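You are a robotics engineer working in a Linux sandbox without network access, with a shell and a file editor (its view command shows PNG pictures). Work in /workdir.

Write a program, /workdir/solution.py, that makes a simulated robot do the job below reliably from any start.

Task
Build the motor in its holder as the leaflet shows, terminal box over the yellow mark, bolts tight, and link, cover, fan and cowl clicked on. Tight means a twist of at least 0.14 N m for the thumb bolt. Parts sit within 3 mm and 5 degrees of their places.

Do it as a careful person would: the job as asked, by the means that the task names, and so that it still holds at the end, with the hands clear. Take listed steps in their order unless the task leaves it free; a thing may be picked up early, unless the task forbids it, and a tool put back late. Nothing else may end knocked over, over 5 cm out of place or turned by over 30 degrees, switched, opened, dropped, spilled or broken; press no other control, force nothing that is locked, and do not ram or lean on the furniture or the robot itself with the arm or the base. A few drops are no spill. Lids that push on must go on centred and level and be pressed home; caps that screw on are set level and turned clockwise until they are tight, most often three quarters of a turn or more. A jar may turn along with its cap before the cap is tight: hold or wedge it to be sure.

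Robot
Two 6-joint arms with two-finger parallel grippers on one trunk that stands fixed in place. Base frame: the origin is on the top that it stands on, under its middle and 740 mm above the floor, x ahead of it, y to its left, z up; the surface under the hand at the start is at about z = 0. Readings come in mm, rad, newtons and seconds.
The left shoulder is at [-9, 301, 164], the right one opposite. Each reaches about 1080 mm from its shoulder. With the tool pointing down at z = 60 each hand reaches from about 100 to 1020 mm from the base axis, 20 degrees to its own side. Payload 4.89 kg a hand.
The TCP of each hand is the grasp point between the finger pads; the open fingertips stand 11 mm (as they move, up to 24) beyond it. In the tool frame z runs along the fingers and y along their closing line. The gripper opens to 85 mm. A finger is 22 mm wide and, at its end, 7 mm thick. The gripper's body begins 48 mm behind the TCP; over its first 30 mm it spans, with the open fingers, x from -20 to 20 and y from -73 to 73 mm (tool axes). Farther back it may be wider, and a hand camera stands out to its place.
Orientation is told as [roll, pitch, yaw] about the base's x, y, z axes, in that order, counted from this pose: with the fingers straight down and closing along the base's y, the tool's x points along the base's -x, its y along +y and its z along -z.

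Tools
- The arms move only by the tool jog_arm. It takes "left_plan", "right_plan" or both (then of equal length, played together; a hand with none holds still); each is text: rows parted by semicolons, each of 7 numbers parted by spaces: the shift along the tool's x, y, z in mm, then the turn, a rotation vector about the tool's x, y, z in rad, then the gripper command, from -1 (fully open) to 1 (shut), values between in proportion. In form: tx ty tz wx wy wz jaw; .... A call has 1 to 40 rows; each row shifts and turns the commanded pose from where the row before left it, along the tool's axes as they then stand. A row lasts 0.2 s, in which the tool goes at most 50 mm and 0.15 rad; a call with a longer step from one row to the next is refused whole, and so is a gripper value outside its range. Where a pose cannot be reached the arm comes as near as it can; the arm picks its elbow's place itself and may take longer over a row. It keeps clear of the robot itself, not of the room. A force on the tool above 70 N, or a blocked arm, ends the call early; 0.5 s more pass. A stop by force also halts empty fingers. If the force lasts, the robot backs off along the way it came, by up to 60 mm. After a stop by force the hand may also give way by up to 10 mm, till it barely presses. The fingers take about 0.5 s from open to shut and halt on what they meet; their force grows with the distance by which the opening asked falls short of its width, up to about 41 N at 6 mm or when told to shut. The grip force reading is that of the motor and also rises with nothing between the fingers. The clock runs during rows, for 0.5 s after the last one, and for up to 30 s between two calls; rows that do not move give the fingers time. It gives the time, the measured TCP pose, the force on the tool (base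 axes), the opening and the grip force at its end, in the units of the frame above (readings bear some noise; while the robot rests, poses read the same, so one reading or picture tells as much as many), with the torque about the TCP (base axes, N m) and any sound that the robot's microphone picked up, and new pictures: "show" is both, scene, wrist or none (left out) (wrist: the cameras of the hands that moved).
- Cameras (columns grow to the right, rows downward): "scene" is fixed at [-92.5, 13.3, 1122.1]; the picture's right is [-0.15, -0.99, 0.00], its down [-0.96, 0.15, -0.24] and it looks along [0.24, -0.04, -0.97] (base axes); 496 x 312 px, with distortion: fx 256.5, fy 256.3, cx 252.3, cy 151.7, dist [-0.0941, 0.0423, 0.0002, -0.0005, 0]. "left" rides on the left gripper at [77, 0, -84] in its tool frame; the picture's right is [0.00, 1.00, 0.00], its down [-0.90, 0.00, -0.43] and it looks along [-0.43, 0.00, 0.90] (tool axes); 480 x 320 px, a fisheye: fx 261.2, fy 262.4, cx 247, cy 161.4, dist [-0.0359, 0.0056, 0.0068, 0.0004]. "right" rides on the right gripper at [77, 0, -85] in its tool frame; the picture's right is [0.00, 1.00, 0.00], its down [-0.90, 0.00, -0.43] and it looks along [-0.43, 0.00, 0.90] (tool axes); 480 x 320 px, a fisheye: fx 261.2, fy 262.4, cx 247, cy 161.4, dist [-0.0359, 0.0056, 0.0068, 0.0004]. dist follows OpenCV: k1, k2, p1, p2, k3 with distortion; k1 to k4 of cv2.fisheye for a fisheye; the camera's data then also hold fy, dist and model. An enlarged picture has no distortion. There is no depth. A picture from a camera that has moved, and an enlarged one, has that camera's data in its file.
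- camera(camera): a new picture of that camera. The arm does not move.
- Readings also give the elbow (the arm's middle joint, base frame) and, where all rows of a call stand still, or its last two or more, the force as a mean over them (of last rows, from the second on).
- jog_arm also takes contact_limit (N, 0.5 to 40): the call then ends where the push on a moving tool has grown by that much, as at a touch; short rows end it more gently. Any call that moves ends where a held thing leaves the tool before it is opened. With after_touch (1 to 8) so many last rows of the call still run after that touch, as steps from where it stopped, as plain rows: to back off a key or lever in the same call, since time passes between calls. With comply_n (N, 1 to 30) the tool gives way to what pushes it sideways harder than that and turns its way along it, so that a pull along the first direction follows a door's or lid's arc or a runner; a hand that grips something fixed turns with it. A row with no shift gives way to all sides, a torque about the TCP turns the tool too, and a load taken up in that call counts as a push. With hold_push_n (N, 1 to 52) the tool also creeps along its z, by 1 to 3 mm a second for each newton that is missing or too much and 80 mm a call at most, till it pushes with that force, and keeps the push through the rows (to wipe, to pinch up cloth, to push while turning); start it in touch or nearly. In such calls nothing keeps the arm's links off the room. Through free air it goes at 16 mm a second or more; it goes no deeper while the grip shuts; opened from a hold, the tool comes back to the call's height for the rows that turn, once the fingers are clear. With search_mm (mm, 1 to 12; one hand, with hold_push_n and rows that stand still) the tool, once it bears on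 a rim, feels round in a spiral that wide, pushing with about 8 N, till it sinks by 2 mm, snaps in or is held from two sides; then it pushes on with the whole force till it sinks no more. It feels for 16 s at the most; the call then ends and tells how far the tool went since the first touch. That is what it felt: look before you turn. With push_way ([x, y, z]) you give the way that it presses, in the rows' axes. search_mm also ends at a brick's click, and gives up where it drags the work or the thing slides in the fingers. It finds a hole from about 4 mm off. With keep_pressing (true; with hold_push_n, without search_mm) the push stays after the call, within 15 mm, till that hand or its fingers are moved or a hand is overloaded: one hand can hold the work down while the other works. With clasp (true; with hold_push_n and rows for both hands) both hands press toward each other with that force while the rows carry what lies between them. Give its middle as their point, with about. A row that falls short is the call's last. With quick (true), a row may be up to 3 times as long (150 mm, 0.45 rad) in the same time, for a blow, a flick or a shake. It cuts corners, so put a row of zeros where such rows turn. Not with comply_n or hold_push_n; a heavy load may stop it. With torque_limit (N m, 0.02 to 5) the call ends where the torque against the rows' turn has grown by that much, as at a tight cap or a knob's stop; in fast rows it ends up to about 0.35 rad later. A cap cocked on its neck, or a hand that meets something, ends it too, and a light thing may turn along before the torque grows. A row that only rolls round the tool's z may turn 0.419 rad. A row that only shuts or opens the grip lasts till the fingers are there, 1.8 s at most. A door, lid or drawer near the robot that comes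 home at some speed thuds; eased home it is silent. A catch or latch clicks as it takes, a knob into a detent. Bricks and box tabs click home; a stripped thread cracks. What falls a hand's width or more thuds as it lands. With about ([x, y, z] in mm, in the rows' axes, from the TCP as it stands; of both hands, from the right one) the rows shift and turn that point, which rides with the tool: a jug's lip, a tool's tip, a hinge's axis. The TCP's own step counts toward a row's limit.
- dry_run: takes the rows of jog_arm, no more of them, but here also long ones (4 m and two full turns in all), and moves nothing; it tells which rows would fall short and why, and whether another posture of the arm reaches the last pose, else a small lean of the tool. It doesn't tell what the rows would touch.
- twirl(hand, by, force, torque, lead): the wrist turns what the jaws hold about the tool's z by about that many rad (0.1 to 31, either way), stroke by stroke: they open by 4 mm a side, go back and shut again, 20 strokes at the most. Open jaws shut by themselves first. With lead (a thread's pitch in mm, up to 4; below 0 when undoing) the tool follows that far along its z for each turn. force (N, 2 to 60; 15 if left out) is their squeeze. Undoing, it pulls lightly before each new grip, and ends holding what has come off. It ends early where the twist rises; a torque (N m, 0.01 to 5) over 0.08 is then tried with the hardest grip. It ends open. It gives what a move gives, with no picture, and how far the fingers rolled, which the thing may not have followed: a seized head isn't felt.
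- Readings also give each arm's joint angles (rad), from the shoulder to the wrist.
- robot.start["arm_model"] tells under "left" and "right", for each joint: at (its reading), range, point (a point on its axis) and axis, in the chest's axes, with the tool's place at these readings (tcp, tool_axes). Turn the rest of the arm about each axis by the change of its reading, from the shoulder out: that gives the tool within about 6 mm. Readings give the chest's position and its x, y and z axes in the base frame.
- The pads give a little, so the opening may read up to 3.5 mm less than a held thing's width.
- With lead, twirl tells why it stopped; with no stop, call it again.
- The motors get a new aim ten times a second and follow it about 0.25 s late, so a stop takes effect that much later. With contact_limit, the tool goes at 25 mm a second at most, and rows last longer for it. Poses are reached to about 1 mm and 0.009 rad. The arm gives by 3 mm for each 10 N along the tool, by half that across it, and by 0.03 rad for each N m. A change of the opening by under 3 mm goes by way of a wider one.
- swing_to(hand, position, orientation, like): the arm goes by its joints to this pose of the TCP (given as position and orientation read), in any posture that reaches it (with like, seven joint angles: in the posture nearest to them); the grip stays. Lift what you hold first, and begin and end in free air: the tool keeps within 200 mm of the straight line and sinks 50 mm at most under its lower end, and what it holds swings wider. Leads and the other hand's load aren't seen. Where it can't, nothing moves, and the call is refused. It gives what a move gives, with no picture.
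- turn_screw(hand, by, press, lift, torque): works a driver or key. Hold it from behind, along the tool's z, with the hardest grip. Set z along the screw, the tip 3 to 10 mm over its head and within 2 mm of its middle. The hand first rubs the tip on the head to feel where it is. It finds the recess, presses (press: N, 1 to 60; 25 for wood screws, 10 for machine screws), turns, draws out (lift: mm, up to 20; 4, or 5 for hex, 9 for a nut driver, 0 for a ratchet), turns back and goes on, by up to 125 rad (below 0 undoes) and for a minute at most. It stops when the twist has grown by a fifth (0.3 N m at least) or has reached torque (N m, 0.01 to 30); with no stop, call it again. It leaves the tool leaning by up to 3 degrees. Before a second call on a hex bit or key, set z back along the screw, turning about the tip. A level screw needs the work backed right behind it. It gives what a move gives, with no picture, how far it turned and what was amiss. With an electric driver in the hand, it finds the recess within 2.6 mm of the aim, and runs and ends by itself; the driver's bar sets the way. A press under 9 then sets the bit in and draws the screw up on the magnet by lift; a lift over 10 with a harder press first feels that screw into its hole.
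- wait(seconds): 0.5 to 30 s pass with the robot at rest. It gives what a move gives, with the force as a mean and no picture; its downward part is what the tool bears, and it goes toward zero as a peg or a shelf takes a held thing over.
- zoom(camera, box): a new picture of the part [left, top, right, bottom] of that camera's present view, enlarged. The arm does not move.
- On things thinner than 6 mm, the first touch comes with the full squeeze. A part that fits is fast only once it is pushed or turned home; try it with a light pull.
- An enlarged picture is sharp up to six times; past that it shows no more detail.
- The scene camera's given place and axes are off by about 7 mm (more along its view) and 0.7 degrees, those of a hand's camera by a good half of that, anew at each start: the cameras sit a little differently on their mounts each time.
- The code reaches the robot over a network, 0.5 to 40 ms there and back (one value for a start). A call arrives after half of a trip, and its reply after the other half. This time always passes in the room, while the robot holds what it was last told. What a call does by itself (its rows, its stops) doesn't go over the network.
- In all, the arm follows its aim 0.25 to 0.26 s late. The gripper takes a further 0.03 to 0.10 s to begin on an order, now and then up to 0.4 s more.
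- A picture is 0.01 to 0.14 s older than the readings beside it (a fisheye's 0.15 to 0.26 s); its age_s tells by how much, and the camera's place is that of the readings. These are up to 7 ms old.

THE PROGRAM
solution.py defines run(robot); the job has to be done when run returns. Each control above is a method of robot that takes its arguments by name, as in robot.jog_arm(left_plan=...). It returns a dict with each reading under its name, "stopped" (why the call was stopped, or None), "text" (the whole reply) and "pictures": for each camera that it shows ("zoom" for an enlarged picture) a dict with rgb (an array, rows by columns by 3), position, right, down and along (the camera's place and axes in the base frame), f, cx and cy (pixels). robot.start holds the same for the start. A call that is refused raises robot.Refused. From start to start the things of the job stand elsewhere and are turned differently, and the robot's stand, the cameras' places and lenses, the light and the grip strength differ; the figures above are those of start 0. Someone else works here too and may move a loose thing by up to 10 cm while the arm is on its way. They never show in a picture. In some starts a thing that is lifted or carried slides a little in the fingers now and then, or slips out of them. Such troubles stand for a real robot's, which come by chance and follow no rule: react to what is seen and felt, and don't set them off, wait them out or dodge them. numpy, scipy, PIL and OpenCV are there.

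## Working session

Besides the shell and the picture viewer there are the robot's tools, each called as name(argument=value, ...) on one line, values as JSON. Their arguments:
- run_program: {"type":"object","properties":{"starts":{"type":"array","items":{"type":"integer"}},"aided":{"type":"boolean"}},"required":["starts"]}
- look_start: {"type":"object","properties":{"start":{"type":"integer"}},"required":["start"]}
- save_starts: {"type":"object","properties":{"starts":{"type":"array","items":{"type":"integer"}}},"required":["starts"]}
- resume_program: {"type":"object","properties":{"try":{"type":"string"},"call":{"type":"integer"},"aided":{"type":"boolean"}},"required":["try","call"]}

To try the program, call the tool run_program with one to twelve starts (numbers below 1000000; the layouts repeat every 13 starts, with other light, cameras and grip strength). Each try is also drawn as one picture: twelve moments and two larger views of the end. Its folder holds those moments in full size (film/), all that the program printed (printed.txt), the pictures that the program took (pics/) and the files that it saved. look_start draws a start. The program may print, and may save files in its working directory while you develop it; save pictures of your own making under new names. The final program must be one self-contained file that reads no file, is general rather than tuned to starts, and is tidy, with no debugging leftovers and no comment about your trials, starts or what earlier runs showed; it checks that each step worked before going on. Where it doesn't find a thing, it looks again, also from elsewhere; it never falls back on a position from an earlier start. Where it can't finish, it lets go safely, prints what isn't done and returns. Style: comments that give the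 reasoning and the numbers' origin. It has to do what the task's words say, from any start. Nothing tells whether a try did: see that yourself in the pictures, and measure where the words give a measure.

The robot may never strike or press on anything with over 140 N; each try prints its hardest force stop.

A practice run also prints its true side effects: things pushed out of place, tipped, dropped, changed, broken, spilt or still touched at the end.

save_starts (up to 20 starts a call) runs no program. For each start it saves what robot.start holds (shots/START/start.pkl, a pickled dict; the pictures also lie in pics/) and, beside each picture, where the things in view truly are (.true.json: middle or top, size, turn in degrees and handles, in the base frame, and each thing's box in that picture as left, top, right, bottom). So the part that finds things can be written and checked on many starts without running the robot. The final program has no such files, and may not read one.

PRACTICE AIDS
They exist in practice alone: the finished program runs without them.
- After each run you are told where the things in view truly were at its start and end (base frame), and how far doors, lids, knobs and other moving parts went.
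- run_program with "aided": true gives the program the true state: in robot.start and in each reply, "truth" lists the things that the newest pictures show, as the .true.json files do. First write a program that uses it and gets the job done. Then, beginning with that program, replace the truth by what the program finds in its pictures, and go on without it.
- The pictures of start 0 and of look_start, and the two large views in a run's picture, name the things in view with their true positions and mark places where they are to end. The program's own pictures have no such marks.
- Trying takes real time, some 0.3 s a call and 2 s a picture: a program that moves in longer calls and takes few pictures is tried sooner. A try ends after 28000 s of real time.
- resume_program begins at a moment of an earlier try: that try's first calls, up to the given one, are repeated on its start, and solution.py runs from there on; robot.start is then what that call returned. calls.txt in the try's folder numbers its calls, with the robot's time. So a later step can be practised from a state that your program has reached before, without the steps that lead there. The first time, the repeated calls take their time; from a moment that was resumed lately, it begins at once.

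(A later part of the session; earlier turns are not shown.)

```bash
cd /workdir && cat src/c_vision.py src/d_parts.py
```

```text
# ---------------------------------------------------------------------------
# Pictures, and fitting the edges of a known shape to them
# ---------------------------------------------------------------------------

# The hand camera in the tool frame as its data give it; the true mount is calibrated.
MOUNT = np.array([[0, -0.90278, -0.43010, 77.0], [1, 0, 0, 0],
                  [0, -0.43010, 0.90278, -84.6], [0, 0, 0, 1]])


def tone(colours):
    """The root of the colours, so that edges in dark and in bright places count alike."""
    return 16 * np.sqrt(colours + 4)


def edge_tensor(image):
    gy, gx = np.gradient(tone(image), axis=(0, 1))
    return np.dstack([(gx * gx).sum(2), 2 * (gx * gy).sum(2), (gy * gy).sum(2)])


def edginess(tensor, nx, ny):
    """Near 1 where an edge is well over the grain and within some 15 degrees of this normal."""
    across = tensor @ np.float32([nx * nx, nx * ny, ny * ny])
    return across / (across + 12 * (tensor[..., 0] + tensor[..., 2] - across) + 9)


def likeness(colours, paint):
    """How well colours fit a paint, from 0 to 1. Ratios stand up to the cameras' exposure."""
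    r, g, b = np.moveaxis(colours, -1, 0) + 4
    tint = np.maximum(r, b) / np.minimum(r, b)
    measure, none, full = {'red': (r / g, 1.15, 1.4), 'blue': (b / r, 1.2, 1.6),
                           'yellow': (np.minimum(r, g) / b, 1.25, 1.5),
                           'grey': (tint, 1.7, 1.45), 'black': (g * tint, 130, 90)}[paint]
    return np.clip((measure - none) / (full - none), 0, 1)


class View:
    """An enlarged picture of a hand camera. The tool's place comes from the readings, its axes
    from the camera's data, which tell them ten times finer."""

    def __init__(self, picture, position, mount, opening):
        self.picture, self.mount, self.opening = picture, mount, opening
        self.image = cv2.GaussianBlur(np.asarray(picture['rgb'], np.float32), (0, 0), 0.8)
        axes = np.eye(4)
        axes[:3, :3] = np.transpose([picture[k] for k in ('right', 'down', 'along')])
        self.tool = nudge(np.r_[position, as_vector(axes @ inv(MOUNT))[3:]])
        self.tensor = edge_tensor(cv2.GaussianBlur(self.image, (0, 0), 1.0))

    @property
    def camera(self):
        return self.tool @ self.mount

    def pixels(self, points):
        """Where points, given in the camera's frame, lie in the picture."""
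        p = self.picture
        return points[..., :2] / np.maximum(points[..., 2:], 1.0) * p['f'] + [p['cx'], p['cy']]

    def project(self, points):
        return self.pixels(apply(inv(self.camera), points))

    def inside(self, uv, margin=2):
        rows, columns = self.image.shape[:2]
        return np.all((uv > margin) & (uv < [columns - 1 - margin, rows - 1 - margin]), axis=-1)

    def colours(self, uv):
        """Bilinear samples of the picture."""
        rows, columns = self.image.shape[:2]
        uv = np.clip(uv, 0, [columns - 1.001, rows - 1.001])
        i, j = uv[..., 1].astype(int), uv[..., 0].astype(int)
        a, b = (uv[..., 1] - i)[..., None], (uv[..., 0] - j)[..., None]
        im = self.image
        return ((1 - a) * ((1 - b) * im[i, j] + b * im[i, j + 1])
                + a * ((1 - b) * im[i + 1, j] + b * im[i + 1, j + 1]))

    def unhidden(self, points):
        """Which points, given in the base frame, the hand itself does not hide."""
        half, tip = self.opening / 2, tip_reach(self.opening)
        hand = [box(0, 0, 42, 80, -90, -46)]
        for s in (-1, 1):
            hand += [box(0, s * (half + 3.5), 24, 9, tip - 40, tip + 1),
                     box(0, s * (half + 9), 20, 14, tip - 45, tip - 14),
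                     box(0, s * (half + 17), 38, 36, tip - 80, tip - 37)]
        return ~hidden(hand, apply(inv(self.tool), points), self.mount[:3, 3])


def box(x, y, length, width, z0, z1):
    return 'box', np.array([x - length / 2, y - width / 2, z0]), np.array([x + length / 2, y + width / 2, z1])


def drum(x, y, radius, z0, z1):
    return ('drum',) + box(x, y, 2 * radius, 2 * radius, z0, z1)[1:]


def corners(kind, low, high):
    """Points round the two ends of a solid."""
    ring = arc(1, 0, count=16)[:, :2] if kind == 'drum' else list(itertools.product((-1, 0, 1), repeat=2))
    return np.array([(low + high) / 2 + (high - low) / 2 * [x, y, z] for x, y in ring for z in (-1, 1)])


def hidden(solids, points, eye):
    """Which points have one of the solids between them and the eye. Drums count as open at the
    top for what sits inside them."""
    ray = unit(eye - points) + 1e-9
    covered = np.zeros(len(points), bool)
    for kind, low, high in solids:
        low, high = low + 0.15, high - 0.15      # a solid does not hide its own edges
        t0, t1 = (low - points) / ray, (high - points) / ray
        enter, leave = np.minimum(t0, t1).max(1), np.maximum(t0, t1).min(1)
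        if kind == 'drum':
            offset, level = (points - (low + high) / 2)[:, :2], (ray[:, :2] ** 2).sum(1)
            middle = -(offset * ray[:, :2]).sum(1) / level
            chord = middle ** 2 - ((offset ** 2).sum(1) - ((high - low)[0] / 2) ** 2) / level
            half = np.sqrt(np.maximum(chord, 0))
            enter, leave = np.maximum(enter, middle - half), np.minimum(leave, middle + half)
            leave[(enter < 0) & (leave == t1[:, 2])] = 0
        covered |= leave > np.maximum(enter, 0)
    return covered


def arc(radius, z, x=0.0, y=0.0, start=0.0, end=360.0, count=48):
    """Edge samples (point, tangent) along a level circle."""
    a = np.radians(start + (end - start) * (np.arange(count) + 0.5) / count)
    c, s = np.cos(a), np.sin(a)
    return np.c_[x + radius * c, y + radius * s, z + 0 * a, -s, c, 0 * a]


def line(a, b, count=8):
    a, b = np.array(a, float), np.array(b, float)
    return np.c_[a + np.linspace(0.12, 0.88, count)[:, None] * (b - a), np.tile(unit(b - a), (count, 1))]


def rectangle(x, y, length, width, z, count=8):
    ends = [(x + i * length / 2, y + j * width / 2, z) for i, j in ((-1, -1), (1, -1), (1, 1), (-1, 1))]
    return np.vstack([line(ends[k - 1], ends[k], count) for k in range(4)])


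class Shape:
    """What a thing looks like: its sharp edges, those that show only from beneath, the solids that
    it fills, the drums whose flanks show, and spots that bear its paint. It repeats after period
    degrees (0: it is round)."""

    def __init__(self, period, paint, spots, edges, solids, flanks=(), beneath=()):
        self.period, self.paint, self.spots = period, paint, spots[:, :3]
        self.edges, self.solids, self.flanks = np.vstack([*beneath, *edges]), list(solids), list(flanks)
        self.beneath = slice(sum(map(len, beneath)))
        self.corners = np.vstack([corners(*solid) for solid in solids])
        self.radius, self.height = norm(self.corners[:, :2]).max(), self.edges[:, 2].max()
        self.middle = np.array([0, 0, self.height / 2])

    def top(self, T):
        return apply(T, np.r_[self.corners, self.edges[:, :3]])[:, 2].max()

    def resting(self, R):
        """The thing turned by R, on the table with its middle over the origin."""
        return pose(*-apply(R, self.middle)[:2], self.top(DOWN @ R)) @ R

    def turnings(self, T, step):
        """T turned about the vertical through the middle, to each yaw that looks different."""
        pivot = pose(*apply(T, self.middle))
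        period = 360 if tilt_of(T) > 20 * DEG else self.period
        return [pivot @ pose(yaw=yaw * DEG) @ inv(pivot) @ T
                for yaw in range(-period // 2, period // 2 or 1, step)]

    def room(self, T, balls):
        """The least distance between the balls and the thing at T."""
        points, least = apply(inv(T), balls[:, :3]), np.inf
        for kind, low, high in self.solids:
            outside = np.maximum(low - points, points - high)
            if kind == 'drum':
                outside[:, 0] = norm((points - (low + high) / 2)[:, :2]) - (high - low)[0] / 2
                outside[:, 1] = 0
            least = min(least, (norm(np.maximum(outside, 0)) - balls[:, 3]).min())
        return least

    def samples(self, eye):
        found = [self.edges]
        for _, low, high in self.flanks:
            middle, radius = (low + high)[:2] / 2, (high[0] - low[0]) / 2
            to_eye = eye[:2] - middle
            spread = np.arccos(min(radius / (norm(to_eye) + 1e-9), 1.0))
            for a in np.arctan2(to_eye[1], to_eye[0]) + np.array([-spread, spread]):
                at = middle + radius * np.array([np.cos(a), np.sin(a)])
                found.append(line((*at, low[2]), (*at, high[2]), 10))
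        return np.vstack(found)

    def facing(self, samples, eye):
        """Which samples the thing itself does not hide."""
        shows = ~hidden(self.solids, samples[:, :3], eye)
        shows[self.beneath] = unit(eye - samples[self.beneath, :3])[:, 2] < -0.15
        return shows

    def drawn(self, view, T, others=None):
        """Pixels and normals of the edge samples with the thing at T, and which of them show
        (worked out only if the other things, pairs of shape and pose, are given)."""
        to_camera = inv(view.camera) @ T
        eye = inv(to_camera)[:3, 3]
        s = self.samples(eye)
        uv = view.pixels(apply(to_camera, s[:, :3]))
        if others is None:
            return uv, None, None
        tangent = unit(view.pixels(apply(to_camera, s[:, :3] + 0.1 * s[:, 3:])) - uv)
        points = apply(T, s[:, :3])
        shows = view.inside(uv) & self.facing(s, eye) & view.unhidden(points)
        for shape, at in others:
            shows &= ~hidden(shape.solids, apply(inv(at), points), apply(inv(at), view.camera[:3, 3]))
        return uv, tangent[:, ::-1] * [1, -1], shows


def edge_profiles(view, uv, normal, reach):
    """Edge strength along each normal, every half pixel."""
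    steps = np.arange(-np.ceil(reach) - 1.5, np.ceil(reach) + 1.75, 0.5)
    grid = uv[:, None] + steps[:, None] * normal[:, None]
    along = normal[:, None, ::-1] * [1, -1]
    profile = tone(sum(view.colours(grid + k * along) for k in (-1.5, 0, 1.5)) / 3)
    return steps[1:-1], norm(profile[:, 2:] - profile[:, :-2])


def nearest_edges(view, uv, normal, reach):
    """For each sample the offset (pixels) of the likeliest edge within reach, and its weight."""
    steps, g = edge_profiles(view, uv, normal, reach)
    before, at, after, steps = g[:, :-2], g[:, 1:-1], g[:, 2:], steps[1:-1]
    weight = at ** 2 / (at ** 2 + 4.0 ** 2)      # the grain of a plain surface gives about 1
    merit = ((at >= before) & (at > after)) * np.sqrt(at) * weight * np.exp(-(steps / reach) ** 2)
    best = np.arange(len(uv)), merit.argmax(1)
    curve = np.minimum(before[best] - 2 * at[best] + after[best], -1e-6)
    offset = steps[best[1]] + np.clip(0.25 * (before[best] - after[best]) / curve, -0.5, 0.5)
    return offset, weight[best] * (merit[best] > 0)


def fit_edges(views, draw, spread, reaches, start=None):
    """Gauss-Newton on parameters x, with a prior of this spread about zero, so that the edges
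    of draw(x, view, full) meet those of the pictures. Gives x and the share of edges met."""
    spread = np.array(spread, float)
    x = np.zeros(len(spread)) if start is None else np.array(start, float)
    for reach in reaches:
        matches = []
        for view in views:
            uv, normal, shows = draw(x, view, True)
            offset, weight = nearest_edges(view, uv[shows], normal[shows], reach)
            slopes = [((draw(x + step, view, False)[0] - uv) * normal).sum(1)[shows] / 1e-3
                      for step in np.diag(spread) * 1e-3]
            matches.append(np.c_[offset, weight, np.transpose(slopes)])
        matches = np.vstack(matches)
        offset, weight, J = matches[:, 0], matches[:, 1], matches[:, 2:]
        change = np.zeros(len(x))
        for scale in (reach, reach / 2, reach / 4, reach / 4):
            # The samples of an edge err together, so all of them count as four measurements.
            w = 4 / max(len(weight), 20) * weight / (1 + ((offset - J @ change) / scale) ** 2) ** 2
            change = np.linalg.solve((J.T * w) @ J + np.eye(len(x)), (J.T * w) @ offset - x / spread)
        x = x + change * spread
    met = weight * (np.abs(offset - J @ change) < 1.2)
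    return x, met.sum() / max(len(met), 20)


def likely_shifts(view, uv, normal, reach):
    """Slide the drawn edges over the picture by up to reach pixels: the best (score, shift)s."""
    r = int(reach)
    tensor = np.pad(view.tensor, ((r, r), (r, r), (0, 0)))
    total = np.zeros((2 * r + 1, 2 * r + 1), np.float32)
    for (j, i), (nx, ny) in zip(np.round(uv).astype(int), normal):
        total += edginess(tensor[i:i + 2 * r + 1, j:j + 2 * r + 1], nx, ny)
    rows, columns = np.nonzero(total == cv2.dilate(total, np.ones((7, 7))))
    best = np.argsort(-total[rows, columns])[:2]
    return [(total[i, j] / max(len(uv), 20), np.array([j - r, i - r]))
            for i, j in zip(rows[best], columns[best])]


def locate(views, shape, guesses, reach, spread, others=()):
    """The pose that fits the pictures best, within reach (mm) of one of the guesses, and the share
    of its edges met. spread: how far x, y, z and the turns about them may change, in base axes."""
    spread = np.maximum(spread, 1e-5)

    def varied(T, x):
        pivot = pose(*apply(T, shape.middle))
        return pivot @ nudge(x) @ inv(pivot) @ T

    starts = []
    for T in guesses:
        at, slopes, shifts = apply(T, shape.edges[:, :3].mean(0)), [], []
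        for view in views:
            uv, normal, shows = shape.drawn(view, T, others)
            slopes.append((view.project(at + np.eye(3)) - view.project(at)).T)
            pixels = min(reach * norm(slopes[-1]).max() + 2, 100)
            shifts.append(likely_shifts(view, uv[shows], normal[shows], pixels))
        to_move = spread[:3, None] * np.linalg.pinv(np.vstack(slopes) * spread[:3], 0.01)
        for choice in itertools.product(*shifts):
            shift = np.concatenate([shift for _, shift in choice])
            left_over = norm(np.vstack(slopes) @ to_move @ shift - shift)
            starts.append((sum(score for score, _ in choice) - left_over / 100, pose(*to_move @ shift) @ T))
    fits = []
    for _, T in sorted(starts, key=lambda s: -s[0])[:4]:
        def draw(x, v, full):
            return shape.drawn(v, varied(T, x), others if full else None)
        x, share = fit_edges(views, draw, spread, (8, 6, 4, 3, 2.5))
        fits.append((varied(T, x), share))
    return max(fits, key=lambda f: f[1])


def candidates(view, middle, radius, shape, rest, cell=1.25):
    """The likeliest (score, pose)s of a shape that rests like this within radius of middle.
    The picture is redrawn as plans of the table at several heights. In such a plan a level edge
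    has its true shape wherever it lies, so the shape can be slid over the whole of it."""
    steps = np.arange(-radius, radius, cell)
    grid = np.dstack(np.meshgrid(middle[0] + steps, middle[1] + steps))
    n, border = len(steps), 100

    @functools.cache
    def plan(z):
        uv = view.project(np.dstack([grid, np.full((n, n), z)]))
        image = cv2.remap(view.image, np.float32(uv), None, cv2.INTER_LINEAR)
        seen = np.float32(view.inside(uv, 3))
        return image, edge_tensor(image) * seen[..., None], seen

    @functools.cache
    def layer(z, what):
        """The evidence at a height for a paint, or for an edge with its normal at this angle."""
        image, tensor, seen = plan(z)
        if isinstance(what, str):
            return np.pad(likeness(image, what) * seen, border)
        edges = edginess(tensor, np.cos(what * DEG), np.sin(what * DEG))
        return np.pad(edges - 0.7 * cv2.blur(edges, (15, 15)), border)      # clutter counts for less

    def mean(points, whats):
        cells = np.round(points[:, :2] / cell).astype(int) + border
        return sum(layer(3 * round(z / 3), what)[i:i + n, j:j + n]
                   for (j, i), z, what in zip(cells, points[:, 2], whats)) / len(points)

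    eye = apply(inv(rest), [0, 0, 1e4])
    samples = shape.samples(eye)
    level = samples[shape.facing(samples, eye) & (np.abs(samples[:, 3:] @ rest[2, :3]) < 0.55)]
    poses, scores = shape.turnings(rest, 10), []
    for T in poses:
        tangents = level[:, 3:] @ T[:2, :3].T
        normals = np.degrees(np.arctan2(tangents[:, 0], -tangents[:, 1]))
        edges = mean(apply(T, level[:, :3]), np.round(normals / 15) % 12 * 15)
        scores.append(edges * (mean(apply(T, shape.spots), itertools.repeat(shape.paint)) + 0.1))
    best, which = np.max(scores, axis=0), np.argmax(scores, axis=0)
    peaks = np.argwhere((best == cv2.dilate(best, np.ones((21, 21)))) & (best > 0.05))
    peaks = sorted(map(tuple, peaks), key=lambda peak: -best[peak])[:3]
    return [(best[peak], pose(*grid[peak]) @ poses[which[peak]]) for peak in peaks]


# ---------------------------------------------------------------------------
# The kit. Sizes are measured in enlarged pictures. Each part's frame has its origin under its
# middle, z up, x along the ears and the terminal box (or the yellow mark) toward -y.
# ---------------------------------------------------------------------------

BOLT_X, SOCKET_Y = 40.0, -41.2


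def eared_edges(z, hole):
    """The outline of a 56 mm disc with its two drilled ears."""
    edges = [arc(28, z, 0, 0, 20, 160, 20), arc(28, z, 0, 0, 200, 340, 20)]
    for s in (-1, 1):
        edges += [arc(8, z, s * BOLT_X, 0, -90 * s, 180 - 90 * s, 10), arc(hole, z, s * BOLT_X, count=12)]
        edges += [line((s * 28, y, z), (s * BOLT_X, y, z), 5) for y in (-8, 8)]
    return edges


def eared_solids(z):
    return [drum(0, 0, 28, 0, z), box(0, 0, 2 * BOLT_X, 16, 0, z),
            drum(-BOLT_X, 0, 8, 0, z), drum(BOLT_X, 0, 8, 0, z)]


def turned(paint, spots, edges, *steps, beneath=()):
    """A round part from its edges and its steps (radius, z0, z1)."""
    solids = [drum(0, 0, *step) for step in steps]
    return Shape(0, paint, spots, edges, solids, solids, beneath)


def block_edges(length, width, z0, z1):
    uprights = [(i * length / 2, j * width / 2) for i in (-1, 1) for j in (-1, 1)]
    return ([rectangle(0, 0, length, width, z, 10) for z in (z0, z1)]
            + [line((*c, z0), (*c, z1), 6) for c in uprights])


def plain_block(paint, length, width, height, beneath=()):
    return Shape(180, paint, rectangle(0, 0, length - 8, width - 8, height, 4),
                 block_edges(length, width, 0, height), [box(0, 0, length, width, 0, height)], (), beneath)


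PINS = [drum(i * 40.1, j * 12.6, 4, 7, 54) for i in (-1, 1) for j in (-1, 1)]
HOLDER = Shape(360, 'yellow', rectangle(0, -49.1, 54, 12, 7.5, 4),
               [rectangle(0, -49.1, 60.3, 18.25, 7.5, 16), rectangle(0, -4.15, 139.8, 108.6, 7.2),
                arc(30.1, 37.4), arc(19.3, 36.4)],
               [drum(0, 0, 30.1, 0, 36.4), box(0, -4.15, 139.8, 108.6, 0, 7.2)] + PINS, PINS)
BLOCK = plain_block('grey', 150, 50, 34)        # the rack of the rotor and the bolts
PLATE = plain_block('black', 150, 60, 5)        # the rack of the bearings and the sleeve
DRIVE_SHIELD = Shape(180, 'blue', arc(25.7, 14, count=16),
                     eared_edges(13.1, 3.05) + [arc(23.3, 16.3), arc(21.0, 16.3), arc(17.5, 18),
                                                arc(14.25, 18), arc(5.73, 12.4, count=24)],
                     eared_solids(12.4), beneath=eared_edges(4.9, 3.1) + [arc(18, 0), arc(5.65, 0, count=24)])
BEARING = turned('red', arc(9.1, 8, count=16),
                 [arc(13, 7.4), arc(11.1, 8), arc(7.2, 8), arc(5.35, 7.4, count=24)], (13, 0, 7.4))
STATOR = Shape(360, 'yellow', np.r_[arc(26.2, 40, count=12), line((-4, -48.8, 25), (4, -48.8, 25), 4)],
               eared_edges(40, 3.6) + [arc(24.5, 40), rectangle(0, SOCKET_Y, 25, 19, 25),
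                                       rectangle(0, -48.8, 10.1, 2.75, 25, 4)],
               eared_solids(40) + [box(0, SOCKET_Y, 25, 19, 10, 25), box(0, SOCKET_Y, 30, 24, 10, 18)],
               beneath=eared_edges(0, 3.6) + [arc(24.5, 0), rectangle(0, SOCKET_Y, 30, 24, 10, 16)])
LINK = Shape(360, 'red', np.r_[line((-8, -7, 20), (-8, 3, 20), 4), line((8, -7, 20), (8, 3, 20), 4)],
             block_edges(21.8, 15.9, 7, 19.6) + [rectangle(0, -6, 10.1, 3.8, 20.1)]
             + [line((x, -8.1, 7), (x, -8.1, 20)) for x in (-5.05, 5.05)],
             [box(0, 0, 21.8, 15.9, 7, 19.6)])
COVER = plain_block('black', 29.9, 24, 24.5, beneath=[rectangle(0, 0, 26, 20, 0, 10)])
ROTOR = turned('grey', arc(11, 64, count=16),
               [arc(3, 108, count=20), arc(4, 107, count=16), arc(5, 92.6, count=16), arc(15.9, 63)],
               (3.95, 92.6, 107), (4.96, 63, 92.6), (15.9, 42, 63), (4.96, 0, 42))
SLEEVE = turned('yellow', arc(6.7, 10, count=16), [arc(8, 10), arc(5.9, 10), arc(8, 0, count=24)], (8, 0, 10))
REAR_SHIELD = Shape(180, 'grey', arc(14, 20, count=16),
                    eared_edges(19.9, 3.4) + [arc(25.1, 25), arc(22.3, 25.8), arc(5.7, 20.2, count=24)],
                    eared_solids(19.9) + [drum(0, 0, 25, 20, 25)],
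                    beneath=eared_edges(10.7, 3.5)[2:] + [arc(28, 4.3), arc(23.2, 0), arc(20.75, 0),
                                                          arc(17.5, 7.1), arc(14.35, 7.1)])
BOLT = turned('black', arc(6, 77, count=12), [arc(9.6, 77), arc(9.75, 65.1)],
              (9.85, 65.1, 77), (2.5, 0, 65.1))
FAN = Shape(0, 'grey', arc(6, 18, count=12), [arc(7.5, 18), arc(4.25, 18, count=32), arc(21.5, 2)],
            [drum(0, 0, 7.5, 0, 18), drum(0, 0, 21.5, 0, 2)], [drum(0, 0, 7.5, 10, 18)],
            beneath=[arc(21.5, 0), arc(4.25, 0, count=24)])
COWL = turned('blue', np.r_[arc(24.8, 25, count=12), arc(5, 25, count=4)],
              [arc(27.95, 25), arc(9, 25, count=24), arc(21.65, 25)], (27.95, 0, 25),
              beneath=[arc(27.95, 0), arc(26, 0), arc(9, 23, count=24)])


class Part:
    """One step of the leaflet.

    floor: the height at which the part is laid out; seat: its place in the holder's frame;
    host: the part that guides it; entry: how far above the seat the fit begins;
    grips, under: how it can be held from above and, when it lies overturned, from beneath;
    drop: how far it slides on by itself, since the fingers cannot follow it to its seat;
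    click: it has to click home; topples: pitch and roll (degrees) at which it may lie after a fall."""

    def __init__(self, name, shape, floor, seat, host, entry, grips, topples, under=None, drop=0, click=False):
        self.name, self.shape, self.floor = name, shape, floor
        self.seat, self.host, self.entry = pose(*seat), host, entry
        self.grips, self.topples, self.under, self.drop, self.click = grips, topples, under, drop, click
        self.place = None           # where it was last seen
        self.leads = []             # if that is in doubt: where to look for it
        self.tried = []             # (arm, turn) of the grips tried on it
        self.play = None            # once fitted: the move from its ideal seat to where it sits

    def rests(self, disturbed):
        """The poses in which it may be resting with its middle over the origin."""
        return [pose(z=self.floor)] + [self.shape.resting(pose(pitch=pitch * DEG, roll=roll * DEG))
                                       for pitch, roll in self.topples if disturbed]

    def overturned(self):
        return self.under is not None and tilt_of(self.place) > 125 * DEG

    def grip(self, turn, lean):
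        """The tool's pose in the part's frame. It leans about the fingers' closing line, which
        lowers one corner of the 22 mm wide tips. To make up for that it grips higher, except on
        a part with a long guide, which can be let go earlier. Square to the part's axis, the tips
        go 8 mm past it."""
        widths, height = self.under if self.overturned() else self.grips
        if abs(lean) == 90:
            tips = pose(0, 0, height + 3, turn * DEG, lean * DEG) @ pose(z=-8) @ DOWN
        elif self.overturned():
            tips = pose(0, 0, height, turn * DEG, lean * DEG)
        else:
            height += 11 * abs(np.sin(lean * DEG)) * (self.entry < 40)
            tips = pose(0, 0, height, turn * DEG, lean * DEG) @ DOWN
        return tips @ pose(z=-tip_reach(widths[turn]))

    def balls(self):
        """The part as small balls in its own frame."""
        return np.c_[self.shape.corners, np.ones(len(self.shape.corners))]


# widths: what the fingers hold at each turn of the hand on the part (degrees);
# tips: the height on the part to which the fingertips come.
Grips = collections.namedtuple('Grips', 'widths tips')


def leaflet_steps():
    def all_round(width, tips):
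        return Grips(dict.fromkeys(range(0, 360, 30), width), tips)

    def square(width, length, tips):
        return Grips({0: width, 90: length, 180: width, 270: length}, tips)

    def between_ears(tips, turns=(0, 30, 150, 180, 210, 330)):
        return Grips(dict.fromkeys(turns, 56), tips)

    aslant = 45, 135, 225, 315      # leaves room for a second hand, gripping across the first
    flat, side, back = [(0, 0)], [(90, 0)], [(180, 0)]
    sides = [(90, 0), (0, 90), (-90, 0), (0, -90)]
    drive = Part('drive shield', DRIVE_SHIELD, 0, (0, 0, 34), None, 22, between_ears(4.5), back,
                 between_ears(12, aslant))
    stator = Part('stator', STATOR, 0, (0, 0, 48), drive, 7, between_ears(27.5), back, between_ears(9, aslant))
    rotor = Part('rotor', ROTOR, 4, (0, 0, 14), stator, 48, all_round(10, 75), side)
    rear = Part('rear shield', REAR_SHIELD, 0, (0, 0, 85), stator, 38, between_ears(7), back,
                between_ears(15, aslant))
    return [drive,
            Part('first bearing', BEARING, 13, (0, 0, 48), drive, 5, all_round(26, 0.5), flat, drop=3.5),
            stator,
            Part('link', LINK, 0, (0, SOCKET_Y, 67), stator, 6, square(16, 22, 9), sides + back,
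                 square(16, 22, 12.5), click=True),
            Part('cover', COVER, 0, (0, SOCKET_Y, 66), stator, 21, square(24, 30, 6), sides[:2] + back,
                 square(24, 30, 15), click=True),
            rotor,
            Part('sleeve', SLEEVE, 13, (0, 0, 78), rotor, 45, all_round(16, -2), flat + side, drop=8),
            Part('second bearing', BEARING, 13, (0, 0, 88), rotor, 35, all_round(26, -2), flat, drop=2),
            rear,
            Part('first bolt', BOLT, 4, (-BOLT_X, 0, 47), rear, 59, all_round(20, 64), [(84, 0)]),
            Part('second bolt', BOLT, 4, (BOLT_X, 0, 47), rear, 59, all_round(20, 64), [(84, 0)]),
            Part('fan', FAN, 0, (0, 0, 106), rear, 17, all_round(15, 10.5), back + [(150, 0)],
                 all_round(43, 8), click=True),
            Part('cowl', COWL, 0, (0, 0, 104.5), rear, 22, all_round(56, 6), side + back,
                 all_round(56, 16), click=True)]
```

```bash
cd /workdir && cat src/e_bench.py
```

```text
# ---------------------------------------------------------------------------
# The bench: where things are, and how the hands get about among them
# ---------------------------------------------------------------------------

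STEP_BACK = pose(-40, 0, -30)       # a second stand for the camera: it turns what is seen by 14 degrees


class Bench:
    """The arms stand too close together to work at once: one works, the other is parked."""

    def __init__(self, robot):
        self.robot = robot
        readings = dict(robot.start)
        self.arms = [Arm(robot, side, readings) for side in ('right', 'left')]
        self.arm = None
        self.parts = leaflet_steps()
        self.holder, self.racks = None, {}
        self.station_xs = itertools.cycle((190, 230, 170))
        self.disturbed = set()      # shapes that have fallen or been moved, and so may lie anyhow

    def things(self, without=None):
        fixtures = [(HOLDER, self.holder), *self.racks.items()]
        parts = [(p.shape, p.place) for p in self.parts if p is not without]
        return [(shape, T) for shape, T in fixtures + parts if T is not None]

    def other(self, arm):
        return self.arms[arm is self.arms[0]]

    def around(self, arm):
        """The rest of the robot while this arm works."""
        other = self.other(arm)
        return np.vstack([MAST, other.balls(other.parking_way()[-1])])

    def room(self, T, hand, without=None):
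        """The distance between the hand at T and the nearest thing."""
        balls = moved_balls(T, hand)
        return min([shape.room(at, balls) for shape, at in self.things(without)
                    if norm((at - T)[:2, 3]) < shape.radius + 150] + [100.0])

    def near_leaflet(self, balls):
        """How far the balls reach into where the leaflet may stand: 170 mm or more behind the
        holder, leaning back by 35 degrees and 265 mm high."""
        _, y, z = apply(inv(self.holder), balls[:, :3]).T
        return max(np.minimum(y - 0.7 * z - 160 + 1.2 * balls[:, 3], 275 - z + balls[:, 3]).max(), 0)

    # Getting about

    def take(self, arm):
        """Make this the working arm."""
        if arm is self.arm:
            return
        other = self.other(arm)
        if self.arm:
            self.travel(self.station(other, 0))
        else:
            for each in self.arms:      # the hands start over the leaflet, which is 265 mm high
                each.move(at_height(each.aim, 420))
        other.move(*other.parking_way())
        parked, self.arm = self.arm is not None, arm
        arm.move(*(arm.parking_way()[::-1] if parked else []), self.station(arm, 0))

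    def station(self, arm, number, x=190):
        """Poses to look over the table from. The arm's own shoulder hides the table at its foot,
        so it looks at the middle (0) and at the other arm's side (1)."""
        return pose(x, arm.sign * (130 - 340 * number), 420, -arm.sign * 90 * DEG) @ DOWN

    def route(self, goal, load=None):
        """Up, across and down to the goal, no higher than need be, and by way of the open middle
        of the table if the robot is in the way. load: a part and its pose in the tool frame."""
        arm, around = self.arm, self.around(self.arm)
        hand, part = hand_balls(arm.opening if load is None else arm.width()), None
        if load:
            part, held = load
            hand = np.vstack([hand, moved_balls(held, part.balls())])
        ends = arm.aim, goal
        vias = sorted(itertools.product((170, 240, 310), (-200, -100, 0, 100, 200)),
                      key=lambda via: sum(norm(T[:2, 3] - via) for T in ends))
        for via in [None] + vias:
            for z in range(100, 320, 20):
                way = [at_height(T, max(z, T[2, 3])) for T in ends]
                needed = min([20] + [arm.clearance(T, hand, around) - 2 for T in way])
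                if via:
                    way[1:1] = [pose(*(via - T[:2, 3])) @ T for T in way]
                poses = way[:1] + arm.path(way[1:], 15, 0.2, way[0])
                if needed < -40 or any(arm.clearance(T, hand, around) < needed for T in poses[::2]):
                    break
                if all(self.room(T, hand, part) > 11 for T in poses):
                    return way + [goal]
        raise Trouble('the %s arm has no free way' % arm.side)

    def travel(self, goal, load=None):
        self.arm.move(*self.route(goal, load), step=30 if load else 45)

    # Looking

    def look(self, at, radius):
        """An enlarged picture of what lies within radius of a point."""
        arm, camera = self.arm, self.robot.start['pictures'][self.arm.side]
        ray = apply(inv(arm.measured() @ arm.mount), at)
        off_axis = np.arctan2(norm(ray[:2]), ray[2])        # in a fisheye, pixels go by the angle
        middle = [camera['cx'], camera['cy']] + camera['f'] * off_axis * unit(ray[:2])
        half = max(36, camera['f'] * np.arctan(radius / norm(ray)))     # smaller boxes get no sharper
        middle = np.clip(middle, half, np.shape(camera['rgb'])[1::-1] - np.array(half))
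        reply = self.robot.zoom(camera=arm.side, box=[int(c) for c in np.r_[middle - half, middle + half]])
        return View(reply['pictures']['zoom'], arm.read('position'), arm.mount, arm.width())

    def stands(self, arm, at):
        """Tool poses over a point, in the order of the last joint's angle."""
        hand, around = hand_balls(85), self.around(arm)
        poses = [pose(*at[:2], max(at[2] + 105, 130), yaw * DEG) @ DOWN for yaw in range(0, 360, 30)]
        while any(self.room(T, hand) < 15 or self.near_leaflet(moved_balls(T, hand)) for T in poses):
            poses = [raised(T, 20) for T in poses]
        return sorted((T for T in poses if all(arm.clearance(P, hand, around) > 15 for P in (T, T @ STEP_BACK))),
                      key=lambda T: arm.coordinates(T)[3])[:10]

    def look_round(self, at, radius):
        """Four pictures of a place, from different sides and by turns from near and far."""
        stands, views = self.stands(self.arm, at), []
        if not stands:
            raise Trouble('the %s arm has no room to look' % self.arm.side)
        self.arm.opening = 85
        for i in range(4):
            T = stands[round(i * (len(stands) - 1) / 3)]
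            self.travel(T @ STEP_BACK if i % 2 else T)
            views.append(self.look(at, radius))
        return views

    def survey(self):
        """Look over the whole table with each arm in turn, each time from a somewhat different
        place, and find all that is not yet fitted."""
        x, loose = next(self.station_xs), [p for p in self.parts if p.play is None]
        rests = {p.shape: p.rests(p.shape in self.disturbed) for p in loose}
        found = {shape: [] for shape in rests}
        first = self.arm or self.arms[0]
        for arm in first, self.other(first):
            self.take(arm)
            holders = [(0.4, self.holder)]      # the holder scores over 0.6, anything else about 0.3
            for number in (0, 1):
                self.travel(self.station(arm, number, x))
                for middle_x in (70, 310):
                    middle = [middle_x, arm.aim[1, 3] - 60 * arm.sign, 0]
                    view = self.look(middle, 200)
                    for shape in rests:
                        found[shape] += [c for rest in rests[shape] for c in candidates(view, middle, 230, shape, rest)]
                    if self.holder is None:
                        holders += candidates(view, middle, 230, HOLDER, pose())
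            self.holder = max(holders, key=lambda c: c[0])[1]
            if self.holder is not None and arm.mount is MOUNT:
                self.calibrate()
        if first.mount is MOUNT:
            raise Trouble('the holder was not in view')
        self.assign(loose, found)

    def unclaimed(self, part, T):
        """True if no other thing is known to be where the part would be at T."""
        shape = part.shape
        axis = ball_chain(np.zeros(3), 2 * shape.middle, 0.6 * min(shape.radius, 25), 4)
        return all(s in self.racks or s.room(at, moved_balls(T, axis)) > 0 for s, at in self.things(part))

    def assign(self, loose, found):
        """Each part takes its best match that is not claimed; the plainest shapes choose last.
        The leaflet's drawings match too, so whatever seems to lie there counts for less."""
        order = [STATOR, DRIVE_SHIELD, BEARING, SLEEVE, LINK, BOLT, COWL, REAR_SHIELD, FAN, COVER, ROTOR]
        for part in loose:
            part.place = None
        for part in sorted(loose, key=lambda p: order.index(p.shape)):
            matches = found[part.shape]
            if part.shape is ROTOR and BLOCK in self.racks:     # grey on grey, it is hard to make out
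                matches = matches + [(0.6, pose(*self.racks[BLOCK][:2, 3], part.floor))]
            matches = [(score * (0.6 if self.near_leaflet(np.r_[T[:2, 3], 0, 0][None]) > 60 else 1), T)
                       for score, T in matches if score > 0.1 and self.unclaimed(part, T)]
            matches.sort(key=lambda match: -match[0])
            part.leads = []
            for _, T in matches:
                if len(part.leads) < 3 and all(norm(apply(T - L, part.shape.middle)) > 50 for L in part.leads):
                    part.leads.append(T)
            if matches:
                score, part.place = matches[0]
                if score > 0.25 and part.shape not in self.disturbed:
                    part.leads = []
            self.infer_racks()

    def infer_racks(self):
        """Each rack lies under the two parts that stand at its ends."""
        for rack, ends, span in (BLOCK, (BOLT, BOLT), 112), (PLATE, (BEARING, SLEEVE), 104):
            for a, b in itertools.product(*([T[:2, 3] for s, T in self.things() if s is end] for end in ends)):
                if abs(norm(b - a) - span) < 15:
                    self.racks.setdefault(rack, pose(*(a + b) / 2, 0, np.arctan2(*(b - a)[::-1])))

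    def calibrate(self):
        """The camera sits up to 5 mm off its given place, and the fits forgive about 1 mm. Seen
        from several sides the holder must stand in one place: that gives mount and holder."""
        seen = []
        for view in self.look_round(apply(self.holder, [0, -4, 25]), 90):
            guesses = [self.holder @ pose(yaw=yaw * DEG, z=z) for yaw in range(-8, 9, 2) for z in (-3, 3)]
            T, share = locate([view], HOLDER, guesses, 18, [20, 20, 20, 0.1, 0.1, 0.2])
            if share > 0.4:
                seen.append((view, *HOLDER.drawn(view, T, ())))
        if len(seen) < 3:
            raise Trouble('the holder was not made out from close by')

        def misfit(x):
            errors = [x[:6] / [3, 3, 3, 0.007, 0.007, 0.007]]       # the mounts' stated scatter
            for view, uv, normal, shows in seen:
                view.mount = MOUNT @ nudge(x[:6])
                drawn = HOLDER.drawn(view, self.holder @ pose(x[6], x[7], 0, x[8]))[0]
                errors.append(((drawn - uv) * normal).sum(1)[shows] / 3)
            return np.concatenate(errors)

        x = least_squares(misfit, np.zeros(9), x_scale='jac').x
        self.arm.mount, self.holder = MOUNT @ nudge(x[:6]), self.holder @ pose(x[6], x[7], 0, x[8])
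```

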